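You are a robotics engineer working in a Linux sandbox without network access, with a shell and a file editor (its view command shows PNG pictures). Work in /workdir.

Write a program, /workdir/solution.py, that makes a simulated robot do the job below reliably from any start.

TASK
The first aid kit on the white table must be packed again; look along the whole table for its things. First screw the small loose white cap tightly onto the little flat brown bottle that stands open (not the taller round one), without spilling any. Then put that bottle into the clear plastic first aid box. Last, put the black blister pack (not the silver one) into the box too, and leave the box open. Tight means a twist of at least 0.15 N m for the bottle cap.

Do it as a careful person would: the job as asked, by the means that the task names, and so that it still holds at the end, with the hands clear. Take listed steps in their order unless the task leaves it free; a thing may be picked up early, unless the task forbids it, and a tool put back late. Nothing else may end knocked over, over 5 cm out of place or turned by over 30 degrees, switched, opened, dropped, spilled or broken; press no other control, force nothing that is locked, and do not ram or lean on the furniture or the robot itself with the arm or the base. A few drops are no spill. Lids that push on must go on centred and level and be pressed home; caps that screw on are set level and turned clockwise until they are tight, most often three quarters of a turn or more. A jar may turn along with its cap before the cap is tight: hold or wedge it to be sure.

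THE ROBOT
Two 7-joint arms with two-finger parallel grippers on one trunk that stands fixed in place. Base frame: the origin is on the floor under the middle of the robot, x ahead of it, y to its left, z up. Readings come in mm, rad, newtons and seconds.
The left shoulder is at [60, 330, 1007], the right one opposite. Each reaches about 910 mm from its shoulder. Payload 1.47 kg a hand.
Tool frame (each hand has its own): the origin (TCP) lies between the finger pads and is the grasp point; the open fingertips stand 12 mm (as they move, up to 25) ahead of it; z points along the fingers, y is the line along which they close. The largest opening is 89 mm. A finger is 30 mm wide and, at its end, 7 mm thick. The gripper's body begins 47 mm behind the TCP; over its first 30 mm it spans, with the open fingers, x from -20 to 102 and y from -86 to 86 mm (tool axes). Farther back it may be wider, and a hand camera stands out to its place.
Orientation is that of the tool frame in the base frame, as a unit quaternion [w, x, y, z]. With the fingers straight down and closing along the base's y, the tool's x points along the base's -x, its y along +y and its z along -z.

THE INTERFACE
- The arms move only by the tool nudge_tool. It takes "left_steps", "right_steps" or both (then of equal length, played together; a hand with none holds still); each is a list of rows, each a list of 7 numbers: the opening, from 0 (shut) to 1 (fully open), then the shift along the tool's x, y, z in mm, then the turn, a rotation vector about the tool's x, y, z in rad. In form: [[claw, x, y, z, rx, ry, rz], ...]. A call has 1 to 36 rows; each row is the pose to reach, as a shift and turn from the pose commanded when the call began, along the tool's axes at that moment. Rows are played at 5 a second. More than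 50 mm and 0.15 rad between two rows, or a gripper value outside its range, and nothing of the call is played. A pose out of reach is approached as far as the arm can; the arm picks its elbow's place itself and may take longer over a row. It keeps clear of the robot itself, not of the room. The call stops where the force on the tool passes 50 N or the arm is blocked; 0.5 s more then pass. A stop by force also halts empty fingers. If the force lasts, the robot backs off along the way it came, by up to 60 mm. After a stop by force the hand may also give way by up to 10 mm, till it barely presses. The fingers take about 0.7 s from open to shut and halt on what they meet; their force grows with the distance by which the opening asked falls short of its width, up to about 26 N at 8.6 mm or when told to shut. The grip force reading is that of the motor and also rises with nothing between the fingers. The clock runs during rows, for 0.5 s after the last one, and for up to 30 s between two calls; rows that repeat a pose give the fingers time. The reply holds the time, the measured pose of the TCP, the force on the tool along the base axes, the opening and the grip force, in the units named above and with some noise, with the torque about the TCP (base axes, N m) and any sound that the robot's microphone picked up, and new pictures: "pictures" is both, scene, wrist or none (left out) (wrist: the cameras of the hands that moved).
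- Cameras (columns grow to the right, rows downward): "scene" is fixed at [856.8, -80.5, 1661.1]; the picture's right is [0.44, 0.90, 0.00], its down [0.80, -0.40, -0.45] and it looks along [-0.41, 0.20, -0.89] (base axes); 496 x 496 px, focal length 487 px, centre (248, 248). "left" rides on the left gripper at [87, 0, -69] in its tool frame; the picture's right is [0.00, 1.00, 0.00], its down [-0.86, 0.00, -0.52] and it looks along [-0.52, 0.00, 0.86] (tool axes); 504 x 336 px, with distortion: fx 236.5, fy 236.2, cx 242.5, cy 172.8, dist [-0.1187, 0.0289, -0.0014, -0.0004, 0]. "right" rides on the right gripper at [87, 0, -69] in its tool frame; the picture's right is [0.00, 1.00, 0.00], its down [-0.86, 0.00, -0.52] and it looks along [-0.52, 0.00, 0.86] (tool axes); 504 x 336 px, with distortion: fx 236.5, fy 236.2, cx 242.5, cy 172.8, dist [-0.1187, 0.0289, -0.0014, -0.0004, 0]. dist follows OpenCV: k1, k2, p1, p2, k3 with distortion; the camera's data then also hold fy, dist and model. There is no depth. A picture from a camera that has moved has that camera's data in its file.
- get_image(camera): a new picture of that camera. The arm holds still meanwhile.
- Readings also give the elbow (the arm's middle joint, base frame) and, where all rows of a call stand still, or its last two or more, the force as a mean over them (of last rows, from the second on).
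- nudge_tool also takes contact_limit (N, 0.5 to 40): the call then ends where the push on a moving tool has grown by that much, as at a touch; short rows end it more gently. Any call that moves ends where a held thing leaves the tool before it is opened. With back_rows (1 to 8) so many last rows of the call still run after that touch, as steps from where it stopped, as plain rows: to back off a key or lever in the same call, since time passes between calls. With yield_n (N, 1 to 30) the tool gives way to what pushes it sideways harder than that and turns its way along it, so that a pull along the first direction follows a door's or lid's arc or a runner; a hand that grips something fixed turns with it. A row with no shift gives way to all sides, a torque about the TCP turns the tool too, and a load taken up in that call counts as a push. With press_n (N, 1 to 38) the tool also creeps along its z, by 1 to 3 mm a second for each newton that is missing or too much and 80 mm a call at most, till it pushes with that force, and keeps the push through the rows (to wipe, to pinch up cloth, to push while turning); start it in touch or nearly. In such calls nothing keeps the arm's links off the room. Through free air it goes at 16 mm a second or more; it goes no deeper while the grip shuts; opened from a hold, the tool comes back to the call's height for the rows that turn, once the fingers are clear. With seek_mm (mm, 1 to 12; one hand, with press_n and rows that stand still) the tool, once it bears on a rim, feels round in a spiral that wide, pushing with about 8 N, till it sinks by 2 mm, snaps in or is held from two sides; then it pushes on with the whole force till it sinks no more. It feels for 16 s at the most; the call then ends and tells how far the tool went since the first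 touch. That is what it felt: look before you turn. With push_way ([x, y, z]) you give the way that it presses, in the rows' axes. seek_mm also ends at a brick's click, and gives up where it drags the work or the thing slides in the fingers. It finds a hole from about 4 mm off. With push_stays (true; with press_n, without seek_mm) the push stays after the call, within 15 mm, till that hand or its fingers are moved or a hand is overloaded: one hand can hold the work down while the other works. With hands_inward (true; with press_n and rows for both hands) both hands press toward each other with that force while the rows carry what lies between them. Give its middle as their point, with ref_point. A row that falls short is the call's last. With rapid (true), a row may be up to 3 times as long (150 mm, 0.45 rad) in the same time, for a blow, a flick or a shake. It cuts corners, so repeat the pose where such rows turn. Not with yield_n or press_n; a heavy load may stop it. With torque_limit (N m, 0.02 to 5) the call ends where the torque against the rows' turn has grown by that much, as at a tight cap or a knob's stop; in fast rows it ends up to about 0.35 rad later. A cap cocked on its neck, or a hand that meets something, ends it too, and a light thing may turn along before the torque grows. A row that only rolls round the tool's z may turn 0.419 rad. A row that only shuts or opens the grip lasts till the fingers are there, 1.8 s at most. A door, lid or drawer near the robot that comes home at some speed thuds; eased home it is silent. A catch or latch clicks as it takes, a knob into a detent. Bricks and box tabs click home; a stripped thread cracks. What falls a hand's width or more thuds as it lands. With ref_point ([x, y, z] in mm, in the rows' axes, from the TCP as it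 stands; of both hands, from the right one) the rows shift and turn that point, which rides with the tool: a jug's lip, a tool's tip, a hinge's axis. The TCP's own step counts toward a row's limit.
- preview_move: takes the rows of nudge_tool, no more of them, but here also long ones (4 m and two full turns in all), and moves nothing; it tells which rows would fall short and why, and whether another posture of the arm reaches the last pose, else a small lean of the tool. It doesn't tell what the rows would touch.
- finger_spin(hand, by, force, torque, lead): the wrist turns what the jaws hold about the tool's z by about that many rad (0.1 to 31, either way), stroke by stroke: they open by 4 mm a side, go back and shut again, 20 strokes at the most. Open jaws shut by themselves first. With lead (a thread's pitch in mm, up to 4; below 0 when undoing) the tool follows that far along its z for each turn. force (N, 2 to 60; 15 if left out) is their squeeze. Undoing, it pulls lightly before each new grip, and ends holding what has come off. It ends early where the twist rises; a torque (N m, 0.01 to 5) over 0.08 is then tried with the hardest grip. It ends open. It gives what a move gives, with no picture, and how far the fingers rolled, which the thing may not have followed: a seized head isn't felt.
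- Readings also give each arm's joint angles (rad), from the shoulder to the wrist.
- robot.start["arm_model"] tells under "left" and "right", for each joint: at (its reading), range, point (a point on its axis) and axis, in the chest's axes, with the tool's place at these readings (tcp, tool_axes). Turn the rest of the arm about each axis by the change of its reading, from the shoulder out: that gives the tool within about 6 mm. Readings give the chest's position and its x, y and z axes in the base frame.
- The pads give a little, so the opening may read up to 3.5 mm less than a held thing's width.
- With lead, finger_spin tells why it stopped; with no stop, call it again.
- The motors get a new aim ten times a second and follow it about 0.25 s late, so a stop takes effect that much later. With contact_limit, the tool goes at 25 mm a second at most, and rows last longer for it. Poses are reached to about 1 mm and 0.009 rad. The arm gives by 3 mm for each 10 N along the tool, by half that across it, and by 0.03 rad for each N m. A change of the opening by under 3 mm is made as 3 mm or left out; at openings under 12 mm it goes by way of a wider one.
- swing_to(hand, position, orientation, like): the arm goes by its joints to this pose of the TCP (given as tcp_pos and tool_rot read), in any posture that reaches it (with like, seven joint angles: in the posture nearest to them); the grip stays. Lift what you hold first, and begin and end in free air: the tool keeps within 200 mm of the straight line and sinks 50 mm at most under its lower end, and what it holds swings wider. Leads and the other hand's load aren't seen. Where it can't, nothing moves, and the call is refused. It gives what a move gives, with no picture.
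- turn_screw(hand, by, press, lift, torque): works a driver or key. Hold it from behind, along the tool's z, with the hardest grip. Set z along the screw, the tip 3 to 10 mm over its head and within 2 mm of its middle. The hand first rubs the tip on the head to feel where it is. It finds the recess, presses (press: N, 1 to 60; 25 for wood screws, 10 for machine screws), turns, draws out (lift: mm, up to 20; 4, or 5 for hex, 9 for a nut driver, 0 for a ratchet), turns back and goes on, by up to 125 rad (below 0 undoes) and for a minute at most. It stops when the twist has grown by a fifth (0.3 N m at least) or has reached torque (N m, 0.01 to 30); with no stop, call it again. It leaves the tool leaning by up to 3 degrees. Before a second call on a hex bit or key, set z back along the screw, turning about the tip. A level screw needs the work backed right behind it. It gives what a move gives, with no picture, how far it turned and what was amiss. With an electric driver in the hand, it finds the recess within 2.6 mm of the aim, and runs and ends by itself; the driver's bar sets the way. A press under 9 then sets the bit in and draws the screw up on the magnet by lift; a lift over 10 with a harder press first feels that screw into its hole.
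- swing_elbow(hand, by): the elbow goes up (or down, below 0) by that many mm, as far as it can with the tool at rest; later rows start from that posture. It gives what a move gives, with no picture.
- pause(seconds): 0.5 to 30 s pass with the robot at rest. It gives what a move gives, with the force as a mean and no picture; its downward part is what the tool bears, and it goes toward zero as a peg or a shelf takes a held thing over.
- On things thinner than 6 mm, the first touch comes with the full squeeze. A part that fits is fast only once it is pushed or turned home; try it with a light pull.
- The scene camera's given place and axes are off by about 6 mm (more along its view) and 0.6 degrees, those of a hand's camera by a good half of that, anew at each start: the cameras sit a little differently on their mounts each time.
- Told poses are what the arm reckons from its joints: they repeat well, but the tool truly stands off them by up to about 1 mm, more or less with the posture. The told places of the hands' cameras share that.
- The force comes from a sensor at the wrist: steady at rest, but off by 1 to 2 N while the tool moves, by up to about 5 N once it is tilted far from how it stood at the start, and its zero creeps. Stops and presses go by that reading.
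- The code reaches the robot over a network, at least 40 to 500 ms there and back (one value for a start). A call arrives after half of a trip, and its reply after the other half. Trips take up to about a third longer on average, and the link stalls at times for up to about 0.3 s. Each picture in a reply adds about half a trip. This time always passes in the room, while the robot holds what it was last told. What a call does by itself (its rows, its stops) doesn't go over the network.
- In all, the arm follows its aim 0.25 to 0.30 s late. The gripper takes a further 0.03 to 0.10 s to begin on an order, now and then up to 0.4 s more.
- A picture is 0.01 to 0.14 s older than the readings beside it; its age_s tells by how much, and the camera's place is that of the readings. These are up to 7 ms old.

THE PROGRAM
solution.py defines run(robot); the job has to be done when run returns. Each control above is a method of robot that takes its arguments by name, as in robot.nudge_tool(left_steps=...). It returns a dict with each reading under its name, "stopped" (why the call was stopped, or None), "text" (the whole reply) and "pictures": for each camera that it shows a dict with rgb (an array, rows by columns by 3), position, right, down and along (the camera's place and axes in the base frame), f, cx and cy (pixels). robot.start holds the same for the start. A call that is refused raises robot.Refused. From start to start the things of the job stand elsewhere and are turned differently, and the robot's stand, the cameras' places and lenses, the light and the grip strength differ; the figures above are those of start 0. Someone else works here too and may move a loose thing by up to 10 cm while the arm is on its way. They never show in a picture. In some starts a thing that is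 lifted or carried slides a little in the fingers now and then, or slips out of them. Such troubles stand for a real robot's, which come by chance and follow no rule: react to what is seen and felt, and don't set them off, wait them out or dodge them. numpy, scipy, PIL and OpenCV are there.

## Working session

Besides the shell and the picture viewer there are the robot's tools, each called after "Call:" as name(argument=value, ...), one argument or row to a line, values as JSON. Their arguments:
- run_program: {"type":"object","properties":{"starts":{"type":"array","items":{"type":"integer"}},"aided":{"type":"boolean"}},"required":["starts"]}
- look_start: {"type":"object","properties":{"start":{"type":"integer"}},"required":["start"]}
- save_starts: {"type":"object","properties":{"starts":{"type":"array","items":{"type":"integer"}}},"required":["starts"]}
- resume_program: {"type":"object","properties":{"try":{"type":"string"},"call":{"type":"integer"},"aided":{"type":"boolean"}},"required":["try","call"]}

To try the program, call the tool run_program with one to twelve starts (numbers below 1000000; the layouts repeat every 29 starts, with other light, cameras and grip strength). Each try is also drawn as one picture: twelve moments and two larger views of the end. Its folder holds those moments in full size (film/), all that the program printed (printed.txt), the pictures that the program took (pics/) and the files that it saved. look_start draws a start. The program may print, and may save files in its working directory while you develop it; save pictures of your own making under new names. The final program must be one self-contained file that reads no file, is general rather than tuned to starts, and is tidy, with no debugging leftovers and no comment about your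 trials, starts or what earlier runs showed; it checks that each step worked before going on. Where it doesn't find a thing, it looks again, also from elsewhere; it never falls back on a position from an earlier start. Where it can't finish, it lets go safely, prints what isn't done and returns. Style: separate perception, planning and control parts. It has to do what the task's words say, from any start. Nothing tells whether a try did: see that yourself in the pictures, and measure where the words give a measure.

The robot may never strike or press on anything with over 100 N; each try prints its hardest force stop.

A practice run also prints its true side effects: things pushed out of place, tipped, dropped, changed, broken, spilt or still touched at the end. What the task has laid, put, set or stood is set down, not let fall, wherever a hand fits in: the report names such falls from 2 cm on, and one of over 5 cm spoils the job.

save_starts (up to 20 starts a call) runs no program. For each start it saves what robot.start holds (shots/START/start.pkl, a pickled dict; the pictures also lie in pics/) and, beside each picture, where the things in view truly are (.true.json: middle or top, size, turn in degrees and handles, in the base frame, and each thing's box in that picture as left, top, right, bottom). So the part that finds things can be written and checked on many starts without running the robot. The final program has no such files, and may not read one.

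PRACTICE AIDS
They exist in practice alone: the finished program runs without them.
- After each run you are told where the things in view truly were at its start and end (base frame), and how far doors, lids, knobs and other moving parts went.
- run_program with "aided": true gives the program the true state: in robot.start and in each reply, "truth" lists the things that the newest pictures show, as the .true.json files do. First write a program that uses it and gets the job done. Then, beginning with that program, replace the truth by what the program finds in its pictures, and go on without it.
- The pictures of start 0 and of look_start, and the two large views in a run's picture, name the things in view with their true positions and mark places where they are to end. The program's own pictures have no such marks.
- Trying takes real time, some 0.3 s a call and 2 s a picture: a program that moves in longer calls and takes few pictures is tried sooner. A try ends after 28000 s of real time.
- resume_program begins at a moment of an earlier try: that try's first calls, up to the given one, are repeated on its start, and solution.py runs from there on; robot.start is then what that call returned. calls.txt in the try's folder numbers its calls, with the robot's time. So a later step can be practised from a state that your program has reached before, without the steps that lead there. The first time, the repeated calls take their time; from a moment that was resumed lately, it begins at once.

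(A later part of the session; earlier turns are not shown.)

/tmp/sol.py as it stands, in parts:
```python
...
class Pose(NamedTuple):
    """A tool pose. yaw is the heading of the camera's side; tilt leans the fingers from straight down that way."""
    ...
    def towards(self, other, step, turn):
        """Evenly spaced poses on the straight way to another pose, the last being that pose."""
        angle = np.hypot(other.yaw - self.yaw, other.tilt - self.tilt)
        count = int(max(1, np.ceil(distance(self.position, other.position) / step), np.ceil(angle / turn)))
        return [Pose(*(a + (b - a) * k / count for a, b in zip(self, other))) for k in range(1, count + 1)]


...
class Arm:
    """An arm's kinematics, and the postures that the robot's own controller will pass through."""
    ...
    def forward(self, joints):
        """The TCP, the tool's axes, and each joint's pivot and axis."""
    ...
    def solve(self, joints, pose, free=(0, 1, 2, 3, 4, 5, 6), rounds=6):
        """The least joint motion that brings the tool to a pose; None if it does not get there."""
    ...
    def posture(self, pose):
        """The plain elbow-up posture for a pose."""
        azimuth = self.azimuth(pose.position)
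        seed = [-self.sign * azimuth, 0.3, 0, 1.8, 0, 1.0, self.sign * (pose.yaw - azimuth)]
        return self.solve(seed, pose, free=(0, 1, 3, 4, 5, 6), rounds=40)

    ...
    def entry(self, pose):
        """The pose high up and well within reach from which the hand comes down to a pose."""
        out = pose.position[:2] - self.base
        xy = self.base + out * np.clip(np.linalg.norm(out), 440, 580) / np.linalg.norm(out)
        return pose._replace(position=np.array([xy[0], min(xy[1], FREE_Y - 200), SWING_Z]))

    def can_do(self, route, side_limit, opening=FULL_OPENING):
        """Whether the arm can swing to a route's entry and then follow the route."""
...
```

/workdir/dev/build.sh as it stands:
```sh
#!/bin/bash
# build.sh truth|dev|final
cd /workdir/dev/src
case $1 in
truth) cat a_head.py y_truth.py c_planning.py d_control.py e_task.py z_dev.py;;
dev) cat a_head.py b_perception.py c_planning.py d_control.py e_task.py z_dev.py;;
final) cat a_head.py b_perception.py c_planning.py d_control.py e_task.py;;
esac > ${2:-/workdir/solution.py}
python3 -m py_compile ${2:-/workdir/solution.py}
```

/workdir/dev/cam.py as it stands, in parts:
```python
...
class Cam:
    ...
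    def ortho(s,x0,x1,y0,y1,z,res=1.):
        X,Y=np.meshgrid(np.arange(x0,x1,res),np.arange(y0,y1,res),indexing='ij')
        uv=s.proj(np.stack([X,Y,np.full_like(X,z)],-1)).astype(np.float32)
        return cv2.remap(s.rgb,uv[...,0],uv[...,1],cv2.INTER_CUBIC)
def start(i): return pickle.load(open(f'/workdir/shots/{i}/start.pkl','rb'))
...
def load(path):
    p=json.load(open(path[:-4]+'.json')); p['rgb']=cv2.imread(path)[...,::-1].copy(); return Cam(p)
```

Call:
run_program(
  starts=[1,3,9],
  aided=true,
)

```text
start 1: the program ran to its end; ended at 265 s after 175 calls; force stops 0; side effects: none; picture: runs/027_start1/film.png
truly, at the start (base frame, mm): antiseptic bottle middle [540.0, -3.0, 773.0], turned 58.0 degrees; first aid box middle [686.0, 261.0, 770.0], turned 1.0 degrees; blister pack middle [533.0, 423.0, 732.0], turned -47.0 degrees; bottle cap middle [560.0, -60.0, 737.0], turned 0.0 degrees; contents list middle [535.0, -295.0, 731.0], its own corners [[488.0, -372.0, 730.0], [593.0, -365.0, 730.0], [582.0, -218.0, 730.0], [478.0, -225.0, 731.0]], 100% lying open
truly, at the end (base frame, mm): antiseptic bottle middle [540.0, -3.0, 773.0], turned 58.0 degrees; first aid box middle [686.0, 261.0, 770.0], turned 1.0 degrees; blister pack middle [527.0, 422.0, 732.0], turned -87.0 degrees; cotton wool roll middle [687.0, 338.0, 753.0]; gauze bandage middle [644.0, 267.0, 751.0]; first aid lid middle [686.0, 260.0, 736.0], turned -179.0 degrees; surgical tape roll middle [639.0, 180.0, 757.0], turned 90.0 degrees; contents list middle [535.0, -295.0, 731.0], its own corners [[488.0, -372.0, 730.0], [593.0, -365.0, 730.0], [582.0, -218.0, 730.0], [478.0, -225.0, 731.0]], 100% lying open; rubber stamp middle [500.0,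 -475.0, 769.0], turned 80.0 degrees; lid middle [605.0, -540.0, 859.0], turned 80.0 degrees; wipe sachet middle [794.0, 357.0, 732.0]; hand gel pump bottle middle [510.0, -565.0, 818.0], turned 100.0 degrees; inspection card middle [605.0, -435.0, 730.0], its own corners [[552.0, -478.0, 730.0], [662.0, -472.0, 730.0], [658.0, -392.0, 730.0], [548.0, -398.0, 730.0]], 100% lying open; blister pack middle [645.0, -260.0, 732.0], turned 14.0 degrees; tweezer arm middle [657.0, -341.0, 735.0], turned to -0.0 degrees (shut 0.0, open 2.0); medicine bottle middle [605.0, -540.0, 798.0], turned 80.0 degrees
truly, parts that move: Monday lid turns from 0 (shut) to 125 (open) degrees: -0 at the start, -0 to -0 on the way, -0 at the end; tweezer arm turns from 0 (shut) to 2 (open) degrees: -0 at the start, -0 to -0 on the way, -0 at the end; Tuesday lid turns from 0 (shut) to 125 (open) degrees: -0 at the start, -0 to -0 on the way, -0 at the end; Wednesday lid turns from 0 (shut) to 125 (open) degrees: -0 at the start, -0 to -0 on the way, -0 at the end; Thursday lid turns from 0 (shut) to 125 (open) degrees: -0 at the start, -0 to -0 on the way, -0 at the end; Friday lid turns from 0 (shut) to 125 (open) degrees: -0 at the start, -0 to -0 on the way, -0 at the end; Saturday lid turns from 0 (shut) to 125 (open) degrees: -0 at the start, -0 to -0 on the way, -0 at the end; Sunday lid turns from 0 (shut) to 125 (open) degrees: -0 at the start, -0 to -0 on the way, -0 at the end
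edge felt -235.1 True
 pack [76.6  0. ] 43 29.5
 pack [1.6 0. ] 1 29.5
0 w63.6/18.7 21/0 20/0 20/0 19/4 19/4 18/3
 pack [70.6 -1. ] -1 29.5
 pack [3.6 1. ] -2 29.5
 pack [1.6 0. ] 0 29.5
1 w63.6/18.0 21/1 21/1 21/1 21/1 21/1 21/1
 pack [70.6  1. ] 1 29.5
 pack [2.6 0. ] 1 29.5
 pack [0.6 0. ] 0 29.5
2 w63.6/18.1 20/0 20/1 21/0 20/1 20/0 20/0
 pack [70.6  0. ] -2 29.5
 pack [3.6 1. ] -1 29.5
 pack [1.6 0. ] 0 29.5
3 w63.6/18.4 20/0 21/1 20/0 18/3 18/3 18/3

start 3: the program ran to its end; ended at 279 s after 175 calls; force stops 0; side effects: none; picture: runs/027_start3/film.png
truly, at the start (base frame, mm): antiseptic bottle middle [552.0, -126.0, 773.0], turned -121.0 degrees; first aid box middle [736.0, 211.0, 770.0], turned 1.0 degrees; blister pack middle [590.0, 397.0, 732.0], turned 82.0 degrees; bottle cap middle [610.0, -110.0, 737.0], turned 0.0 degrees; contents list middle [585.0, -345.0, 731.0], its own corners [[538.0, -422.0, 730.0], [643.0, -415.0, 730.0], [632.0, -268.0, 730.0], [528.0, -275.0, 731.0]], 100% lying open; blister pack middle [695.0, -310.0, 732.0], turned 14.0 degrees
truly, at the end (base frame, mm): antiseptic bottle middle [552.0, -126.0, 773.0], turned -121.0 degrees; first aid box middle [736.0, 211.0, 770.0], turned 1.0 degrees; blister pack middle [578.0, 381.0, 732.0], turned 89.0 degrees; cotton wool roll middle [737.0, 288.0, 753.0]; gauze bandage middle [694.0, 217.0, 751.0]; first aid lid middle [736.0, 210.0, 736.0], turned -179.0 degrees; surgical tape roll middle [689.0, 130.0, 757.0], turned 90.0 degrees; wipe sachet middle [844.0, 307.0, 732.0]; contents list middle [585.0, -345.0, 731.0], its own corners [[538.0, -422.0, 730.0], [643.0, -415.0, 730.0], [632.0, -268.0, 730.0], [528.0, -275.0, 731.0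]], 100% lying open; rubber stamp middle [550.0, -525.0, 769.0], turned 80.0 degrees; burn gel sachet middle [898.0, 280.0, 732.0]; hand gel pump bottle middle [560.0, -615.0, 818.0], turned 100.0 degrees; blister pack middle [695.0, -310.0, 732.0], turned 14.0 degrees; bottle cap middle [610.0, -110.0, 737.0], turned 0.0 degrees; plaster strip middle [868.0, 172.0, 731.0], its own corners [[825.0, 106.0, 731.0], [911.0, 106.0, 731.0], [911.0, 238.0, 731.0], [825.0, 238.0, 730.0]], 100% lying open; inspection card middle [655.0, -485.0, 730.0], its own corners [[602.0, -528.0, 730.0], [712.0, -522.0, 730.0], [708.0, -442.0, 730.0], [598.0, -448.0, 730.0]], 100% lying open
truly, parts that move: Monday lid turns from 0 (shut) to 125 (open) degrees: -0 at the start, -0 to -0 on the way, -0 at the end; tweezer arm turns from 0 (shut) to 2 (open) degrees: -0 at the start, -0 to -0 on the way, -0 at the end; Tuesday lid turns from 0 (shut) to 125 (open) degrees: -0 at the start, -0 to -0 on the way, -0 at the end; Wednesday lid turns from 0 (shut) to 125 (open) degrees: -0 at the start, -0 to -0 on the way, -0 at the end; Thursday lid turns from 0 (shut) to 125 (open) degrees: -0 at the start, -0 to -0 on the way, -0 at the end; Friday lid turns from 0 (shut) to 125 (open) degrees: -0 at the start, -0 to -0 on the way, -0 at the end; Saturday lid turns from 0 (shut) to 125 (open) degrees: -0 at the start, -0 to -0 on the way, -0 at the end
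edge felt -234.4 True
 pack [82.9 16. ] -8 29.5
 pack [1.9 1. ] 0 29.5
0 w63.6/18.6 19/0 19/3 18/3 18/3 18/3 18/3
 pack [69.9  0. ] 1 29.5
 pack [3.9 0. ] 0 29.5
 pack [ 0.9 -1. ] 0 29.5
1 w63.6/18.0 21/0 20/0 20/0 21/0 21/0 21/0
 pack [72.9 -1. ] 0 29.5
 pack [ 2.9 -1. ] 0 29.5
 pack [0.9 0. ] 0 29.5
2 w63.6/18.4 20/1 16/7 17/7 16/6 17/7 17/7
 pack [68.9 -1. ] 0 29.5
 pack [3.9 0. ] -2 29.5
 pack [1.9 0. ] -1 29.5
3 w63.6/18.1 20/1 19/1 20/1 20/1 20/1 20/1

start 9: the program ran to its end; ended at 40 s after 23 calls; force stops 0; side effects: pressed on wall back with the arm or base; picture: runs/027_start9/film.png
truly, at the start (base frame, mm): antiseptic bottle middle [632.0, -173.0, 773.0], turned -13.0 degrees; first aid box middle [536.0, 211.0, 770.0], turned 1.0 degrees; blister pack middle [363.0, 403.0, 732.0], turned 61.0 degrees; hand gel pump bottle pump middle [362.0, -625.0, 928.0], slid to -0.0 (shut 0.0, open 13.0); lid middle [360.0, -720.0, 940.0], turned 100.0 degrees; lid middle [455.0, -590.0, 859.0], turned 80.0 degrees; hand gel pump bottle middle [360.0, -615.0, 818.0], turned 100.0 degrees; water bottle middle [360.0, -720.0, 836.0], turned 100.0 degrees; medicine bottle middle [455.0, -590.0, 798.0], turned 80.0 degrees; rubber stamp middle [350.0, -525.0, 769.0], turned 80.0 degrees; tumbler middle [450.0, -700.0, 776.0], turned 0.0 degrees; surgical tape roll middle [489.0, 130.0, 757.0], turned 90.0 degrees; inspection card middle [455.0, -485.0, 730.0], its own corners [[402.0, -528.0, 730.0], [512.0, -522.0, 730.0], [508.0, -442.0, 730.0], [398.0, -448.0, 730.0]], 100% lying open; gauze bandage middle [494.0, 217.0, 751.0]; digital thermometer middle [612.0, -629.0, 736.0], turned 2.0 degrees; cotton wool roll middle [537.0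, 288.0, 753.0]
truly, at the end (base frame, mm): antiseptic bottle middle [632.0, -173.0, 773.0], turned -13.0 degrees; first aid box middle [536.0, 211.0, 770.0], turned 1.0 degrees; blister pack middle [363.0, 403.0, 732.0], turned 61.0 degrees; contents list middle [385.0, -345.0, 731.0], its own corners [[338.0, -422.0, 730.0], [443.0, -415.0, 730.0], [432.0, -268.0, 730.0], [328.0, -275.0, 731.0]], 100% lying open; blister pack middle [495.0, -310.0, 732.0], turned 14.0 degrees; Monday lid middle [572.0, -322.0, 754.0], turned to -0.0 degrees (shut 0.0, open 125.0); tweezer arm middle [507.0, -391.0, 735.0], turned to -0.0 degrees (shut 0.0, open 2.0); tweezers middle [500.0, -390.0, 732.0], turned 84.0 degrees; Tuesday lid middle [598.0, -321.0, 754.0], turned to -0.0 degrees (shut 0.0, open 125.0); lid middle [455.0, -590.0, 859.0], turned 80.0 degrees; hand gel pump bottle pump middle [362.0, -625.0, 928.0], slid to -0.0 (shut 0.0, open 13.0); gauze bandage middle [494.0, 217.0, 751.0]; Wednesday lid middle [624.0, -320.0, 754.0], turned to -0.0 degrees (shut 0.0, open 125.0); cotton wool roll middle [537.0, 288.0, 753.0]; inspection card middle [455.0, -485.0, 730.0], its own corners [[402.0, -528.0, 730.0], [512.0, -522.0, 730.0], [508.0, -442.0, 730.0], [398.0, -448.0, 730.0]], 100% lying open; rubber stamp middle [350.0, -525.0, 769.0], turned 80.0 degrees
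truly, parts that move: hand gel pump bottle pump slides from 0 (shut) to 13 (open) mm: -0 at the start, -0 to -0 on the way, -0 at the end; Monday lid turns from 0 (shut) to 125 (open) degrees: -0 at the start, -0 to -0 on the way, -0 at the end; Tuesday lid turns from 0 (shut) to 125 (open) degrees: -0 at the start, -0 to -0 on the way, -0 at the end; Wednesday lid turns from 0 (shut) to 125 (open) degrees: -0 at the start, -0 to -0 on the way, -0 at the end; Thursday lid turns from 0 (shut) to 125 (open) degrees: -0 at the start, -0 to -0 on the way, -0 at the end; Friday lid turns from 0 (shut) to 125 (open) degrees: -0 at the start, -0 to -0 on the way, -0 at the end; Saturday lid turns from 0 (shut) to 125 (open) degrees: -0 at the start, -0 to -0 on the way, -0 at the end; Sunday lid turns from 0 (shut) to 125 (open) degrees: -0 at the start, -0 to -0 on the way, -0 at the end
FAILED Setback('the left hand did not get through: stopped in row 1 (left hand): the arm was blocked (forearm on something outside); the commanded pose is now the measured one')
```

```bash
cd /workdir; sed -n 12,40p runs/027_start9/log.txt | cut -c1-200 | grep -v '^ *#' | head -20; ls runs/027_start1/pics | head -30
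```

```text
10 17.9 l experiment/survey/look_from/swing [470.5,289.1,1000.0] y-0 t25 F[0.2,-0.1,-0.2] Tz0.0 w88.8/0.1 q[0.1,-0.5,0.0,2.6,-0.1,0.6,0.2] e341  
11 experiment/survey/look_from/view pic left
12 20.7 r experiment/survey/look_from/swing [469.2,-130.0,1000.1] y-0 t25 F[0.0,0.0,-0.2] Tz0.0 w88.8/0.1 q[0.5,-0.3,0.0,2.4,-0.3,0.7,0.7] e-349  
13 experiment/survey/look_from/view pic right
14 23.8 r experiment/survey/look_from/swing [560.3,-420.3,1100.2] y0 t25 F[0.0,-0.2,-0.1] Tz0.01 w88.8/0.0 q[-0.2,-0.2,-0.0,2.1,0.1,0.9,-0.3] e-328  
15 experiment/survey/look_from/view pic right
16 26.2 r experiment/survey/look_from/swing [690.1,-419.9,1100.1] y-0 t25 F[0.2,0.0,-0.2] Tz-0.01 w88.8/0.0 q[-0.2,0.2,0.0,1.6,0.1,0.9,-0.2] e-349  
17 experiment/survey/look_from/view pic right
18 28.6 l experiment/survey/park/swing [429.9,319.5,1019.6] y0 t0 F[0.1,0.0,-0.2] Tz0.0 w88.8/0.1 q[0.0,-0.4,-0.0,2.3,-0.0,1.3,0.0] e333  
19 30.7 r experiment/survey/park/swing [429.6,-319.9,1019.5] y0 t-0 F[0.2,0.0,0.0] Tz0.0 w88.8/0.0 q[0.0,-0.4,0.0,2.3,-0.0,1.3,0.0] e-332  
20 32.9 l experiment/travel/swing [484.4,305.2,980.0] y-0 t-0 F[0.0,0.0,0.0] Tz0.0 w88.8/0.0 q[0.1,-0.2,0.0,2.2,0.0,1.1,0.1] e329  
21 35.6 l experiment/travel/move [246.1,380.9,874.3] y0 t0 F[-0.2,0.2,-0.2] Tz0.0 w78.1/0.0 q[-0.1,-1.0,-0.2,3.1,-0.1,1.1,-0.2] e306  
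22 experiment/view pic left
23 39.3 l experiment/move [239.0,385.3,868.8] y1 t-1 F[0.2,0.0,0.1] Tz0.0 w78.1/0.0 q[0.3,-1.2,-0.6,3.0,-0.6,1.3,0.2] e432  hand): the arm was blocked (forearm on something outside); the commanded 
  File "solution.py", line 1084, in run
    try: _run(robot)
         ~~~~^^^^^^^
  File "solution.py", line 1101, in experiment
    L.move(gp(edge-40,y,12,78)); L.move(gp(edge-40,y,-DEPTH,78),step=4,contact_limit=3)
    ~~~~~~^^^^^^^^^^^^^^^^^^^^^
000_left.json
000_left.png
000_right.json
000_right.png
000_scene.json
000_scene.png
001_scene.json
001_scene.png
003_left.json
003_left.png
006_right.json
006_right.png
008_left.json
008_left.png
010_right.json
010_right.png
017_left.json
017_left.png
028_left.json
028_left.png
031_left.json
031_left.png
037_left.json
037_left.png
044_left.json
044_left.png
061_left.json
061_left.png
066_left.json
066_left.png
```

View /workdir/runs/027_start9/film.png

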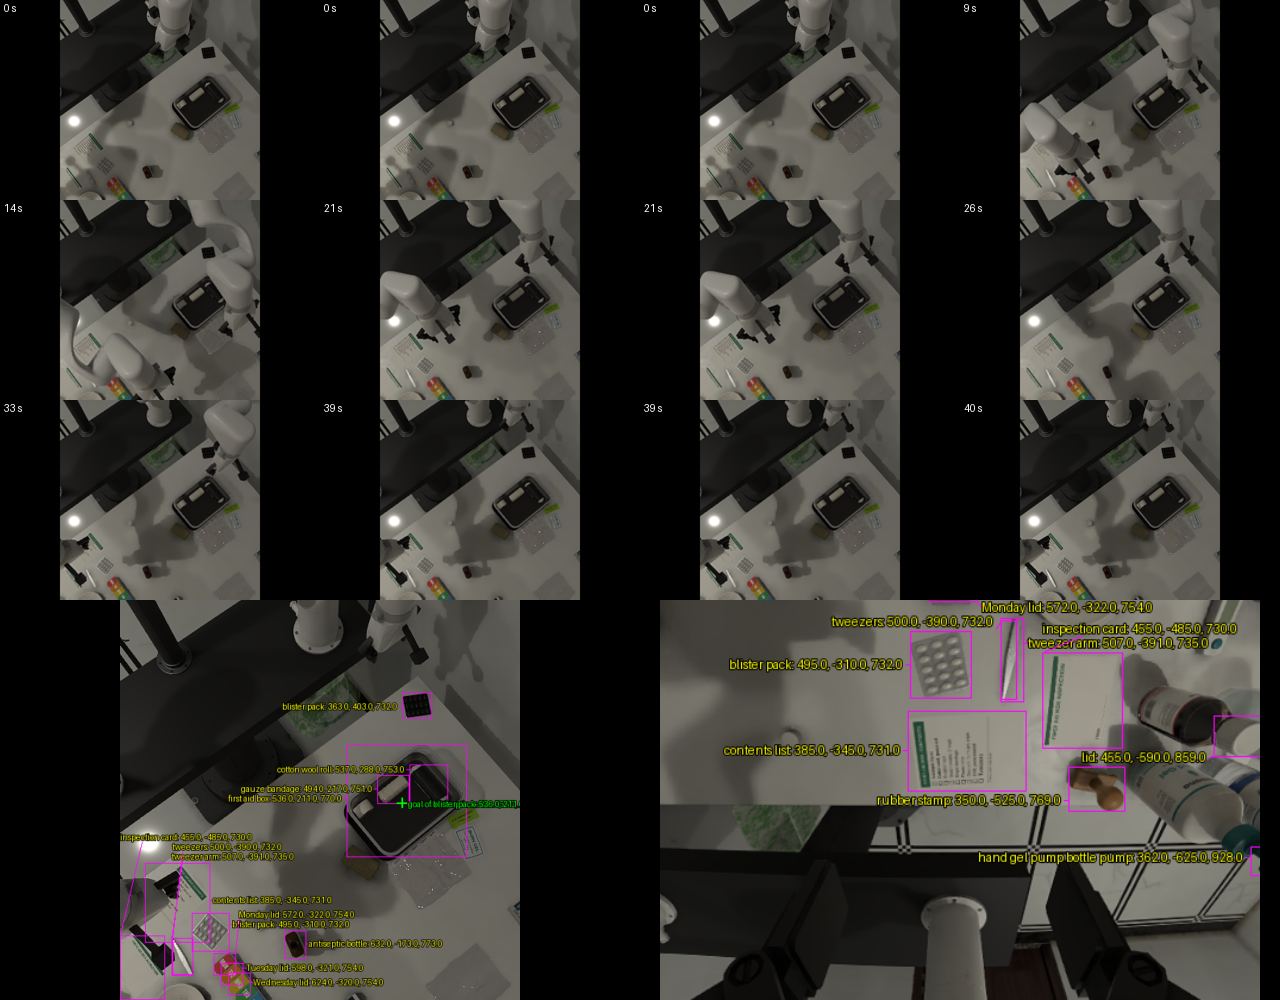

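```bash
cd /workdir; cat > /tmp/t.py <<'E'
import sys; sys.path[:0]=['/tmp','/workdir/dev']
import cam,cv2,numpy as np,pickle
rows=[]
for r,bx,by in(('027_start1',686,261),('027_start3',736,211),('027_start9',536,211)):
    S=pickle.load(open(f'/workdir/runs/{r}/shots.pkl','rb'))['shots']
    s=[x for x in S if x['tag']=='experiment/view'][0]; c=cam.Cam(s['pic'])
    o=c.ortho(bx-300,bx-132,by+20,by+272,730,.5)[::-1,::-1].copy()
    for x in(-250,-235): cv2.line(o,(0,int((-132-x)*2)),(30,int((-132-x)*2)),(255,0,0),1)
    rows.append(np.hstack([s['pic']['rgb'],o]))
cv2.imwrite('/workdir/v/a.png',np.clip(np.vstack(rows)[...,::-1]*1.5,0,255).astype('uint8'))
E
python3 /tmp/t.py; dev/build.sh truth /tmp/sol.py; cat > /tmp/t2.py <<'E'
import sys; sys.path[:0]=['/tmp','/workdir/dev']
from sol import *; import cam
A=Arm(cam.start(9),'left')
for x in(284,330,384,534):
  for yaw in(0,np.pi,-np.pi):
    print(x,round(yaw),[y for y in range(-50,460,25) if A.can_do([Pose(np.array([x,y,880.]),yaw),Pose(np.array([x,y,732.]),yaw),Pose(np.array([x,y,880.]),yaw)],505)])
E
python3 /tmp/t2.py
```

```text
284 0 [-50, -25, 0, 25, 50]
284 3 []
284 -3 [-50, -25, 0, 25, 50]
330 0 [-50, -25, 0, 25, 50, 75, 100]
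330 3 []
330 -3 [-50, -25, 0, 25, 50, 75, 100]
384 0 [-50, -25, 0, 25, 50, 75, 100, 125, 150, 175, 200, 225]
384 3 []
384 -3 [-50, -25, 0, 25, 50, 75, 100, 125, 150, 175, 200, 225]
534 0 [-50, -25, 0, 25, 50, 75, 100, 125, 150, 175, 200, 225, 250, 275, 300, 325, 350, 375, 400]
534 3 []
534 -3 [-50, -25, 0, 25, 50, 75, 100, 125, 150, 175, 200, 225]
```

View /workdir/v/a.png

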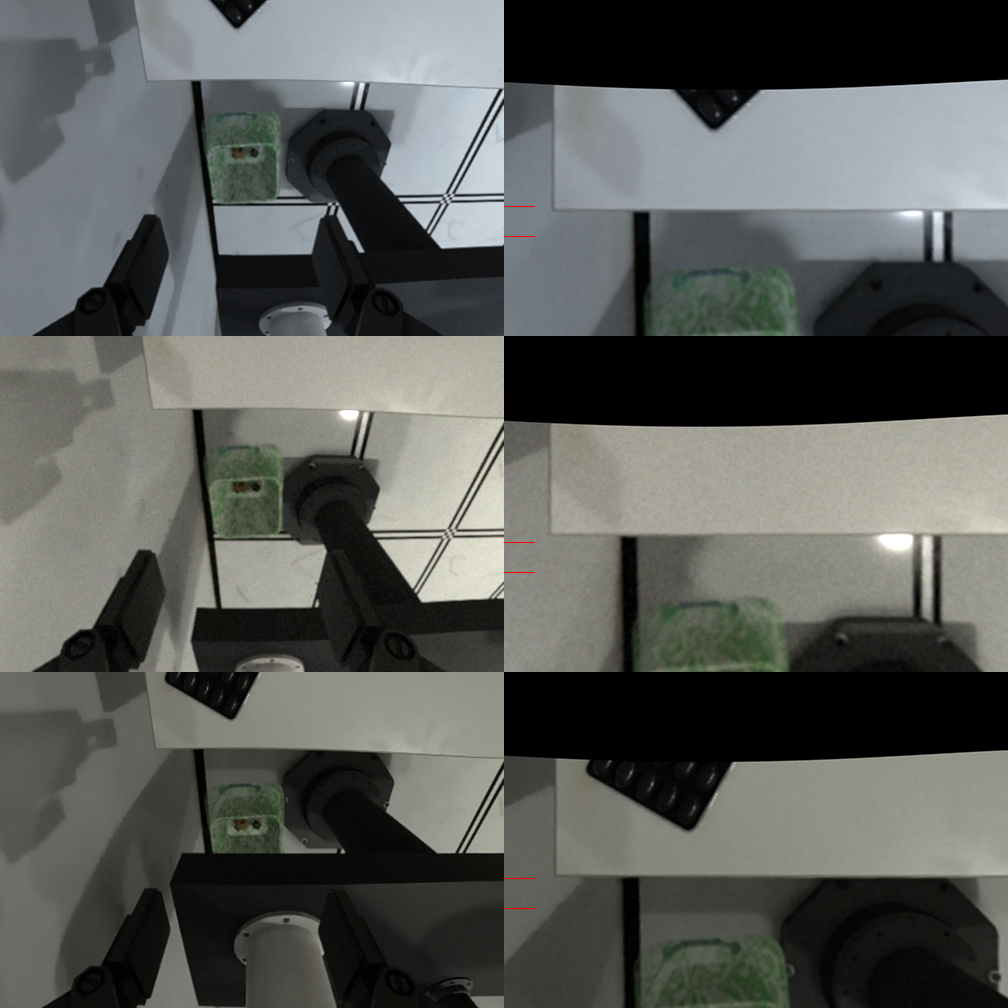

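```bash
cd /workdir; cat > /tmp/t2.py <<'E'
import sys; sys.path[:0]=['/tmp','/workdir/dev']
from sol import *; import cam
A=Arm(cam.start(9),'left')
for x,y in((384,300),(384,380),(284,120),(434,423),(434,300)):
    r=[Pose(np.array([x,y,880.]),0),Pose(np.array([x,y,732.]),0),Pose(np.array([x,y,880.]),0)]; r=[A.entry(r[0])]+r
    q=A.posture(r[0]); print(x,y,np.round(q,2))
    for a,b in zip(r,r[1:]):
        for p in a.towards(b,40,.2):
            q=A.solve(q,p)
            if q is None: break
        if q is None: print('  none'); break
        print('  ',np.round(q,2),np.round((A.forward(q)[2][:,1]+A.LINK_RADII).max()))
E
python3 /tmp/t2.py; grep -v '^ *#' runs/027_start1/log.txt | sed -n 15,24p | cut -c1-170;  grep -v '^ *#' runs/027_start1/log.txt | sed -n 46,56p | cut -c1-170
```

```text
384 300 [ 0.09 -0.11  0.    2.12  0.    1.13  0.09]
   [ 0.09 -0.37  0.    2.68  0.    0.84  0.09] 435.0
   [0.09 0.13 0.   2.76 0.   0.25 0.09] 422.0
   [ 0.09 -0.37  0.    2.68  0.    0.84  0.09] 435.0
384 380 [ 0.06 -0.12  0.    2.14  0.    1.13  0.06]
   [-0.04 -0.36 -0.12  2.67 -0.06  0.83 -0.11] 442.0
   [-0.02  0.13 -0.12  2.76  0.06  0.26 -0.2 ] 438.0
   [ 0.   -0.36 -0.16  2.67 -0.07  0.84 -0.09] 443.0
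284 120 [ 0.75 -0.11  0.    2.12  0.    1.13  0.75]
   [ 0.75 -0.44  0.    2.73  0.    0.85  0.75] 491.0
   [0.75 0.08 0.   2.83 0.   0.23 0.75] 388.0
   [ 0.75 -0.44  0.    2.73  0.    0.85  0.75] 491.0
434 423 [ 0.06 -0.15  0.    2.16  0.    1.13  0.06]
   [-0.07 -0.16 -0.17  2.48 -0.04  0.82 -0.22] 478.0
   [-0.08  0.26 -0.15  2.56  0.11  0.33 -0.33] 478.0
   [-0.04 -0.16 -0.21  2.48 -0.04  0.82 -0.21] 478.0
434 300 [ 0.08 -0.11  0.    2.12  0.    1.13  0.08]
   [ 0.08 -0.19  0.    2.51  0.    0.82  0.08] 430.0
   [0.08 0.23 0.   2.59 0.   0.32 0.08] 421.0
   [ 0.08 -0.19  0.    2.51  0.    0.82  0.08] 430.0
14 experiment/view pic left
15 20.7 l experiment/move [396.7,423.8,758.3] y-0 t0 F[0.2,0.0,0.2] Tz0.0 w78.0/0.0 q[-0.1,0.1,-0.2,2.7,0.0,0.4,-0.3] e345  
16 23.1 l experiment/move [396.4,422.4,727.7] y0 t0 F[-0.1,-0.2,0.0] Tz0.0 w78.0/0.1 q[-0.1,0.2,-0.2,2.7,0.1,0.3,-0.3] e348  
17 29.6 l experiment [435.9,422.8,728.1] y0 t0 F[-0.7,-0.3,0.2] Tz-0.02 w78.0/0.0 q[-0.1,0.3,-0.1,2.6,0.1,0.3,-0.3] e348 t hand): the force on the tool changed by as much
18 30.6 l experiment/move [431.3,423.3,728.3] y0 t-0 F[-0.1,-0.2,0.2] Tz-0.01 w78.0/0.1 q[-0.1,0.3,-0.1,2.6,0.1,0.3,-0.3] e349  
19 32.3 l experiment/move [430.4,422.5,871.0] y0 t0 F[0.1,-0.2,-0.4] Tz-0.01 w78.0/0.1 q[-0.1,-0.2,-0.2,2.5,-0.0,0.8,-0.2] e340  
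20 34.7 l experiment/reach/travel/withdraw/move [487.4,305.8,979.7] y0 t0 F[0.0,-0.2,0.1] Tz0.0 w78.0/0.0 q[0.1,-0.1,-0.0,2.2,-0.0,1.1,0.1] e330  
21 35.8 l experiment/reach/travel/swing [538.9,306.0,980.5] y13 t-0 F[0.6,-0.1,0.1] Tz0.0 w78.0/0.0 q[0.1,0.0,-0.0,2.0,0.0,1.1,0.3] e327  
22 38.1 l experiment/reach/travel/move [539.3,427.6,878.9] y13 t0 F[0.1,-0.2,0.0] Tz0.0 w24.6/0.0 q[-0.1,0.2,-0.1,2.1,0.0,0.9,0.0] e345  
23 experiment/reach/look_again/view pic left
45 75.0 l experiment [504.0,422.6,763.5] y0 t0 F[0.2,0.0,0.1] Tz0.0 w63.6/18.6 q[-0.1,0.3,-0.1,2.3,0.1,0.5,-0.3] e346  
46 78.6 l experiment/feel_down [503.7,422.6,750.5] y0 t0 F[0.3,0.0,0.3] Tz0.0 w63.6/18.2 q[-0.1,0.4,-0.1,2.3,0.1,0.5,-0.3] e347 t hand): the force on the tool changed by 
47 80.0 l experiment/set_fingers [503.7,422.7,750.5] y0 t0 F[0.4,0.1,0.1] Tz0.0 w77.6/0.1 q[-0.1,0.4,-0.1,2.3,0.1,0.5,-0.3] e348  
48 81.4 l experiment/move [502.9,422.1,871.2] y0 t-0 F[0.7,0.0,0.0] Tz0.0 w77.6/0.1 q[-0.1,0.1,-0.2,2.3,0.0,0.8,-0.2] e342  
49 experiment/look_again/view pic left
50 83.3 l experiment/reach/travel/withdraw/move [502.5,305.5,979.8] y-0 t0 F[0.3,0.0,-0.2] Tz0.0 w77.6/0.0 q[0.1,-0.1,-0.0,2.1,-0.0,1.1,0.1] e329  
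51 84.3 l experiment/reach/travel/swing [535.1,305.5,979.4] y14 t-0 F[0.4,0.0,-0.3] Tz0.0 w77.6/0.1 q[0.1,0.0,-0.0,2.0,-0.0,1.1,0.3] e327  
52 86.1 l experiment/reach/travel/move [535.3,422.2,880.4] y14 t0 F[0.1,0.1,0.3] Tz0.0 w24.2/0.0 q[-0.1,0.2,-0.1,2.1,0.0,0.9,0.0] e343  
53 experiment/reach/look_again/view pic left
54 88.2 l experiment/reach/move [534.8,421.8,767.7] y14 t-0 F[0.2,0.1,-0.2] Tz0.0 w24.2/0.0 q[-0.1,0.4,-0.1,2.2,0.1,0.6,0.0] e348  
55 experiment/reach/look_again/view pic left
```

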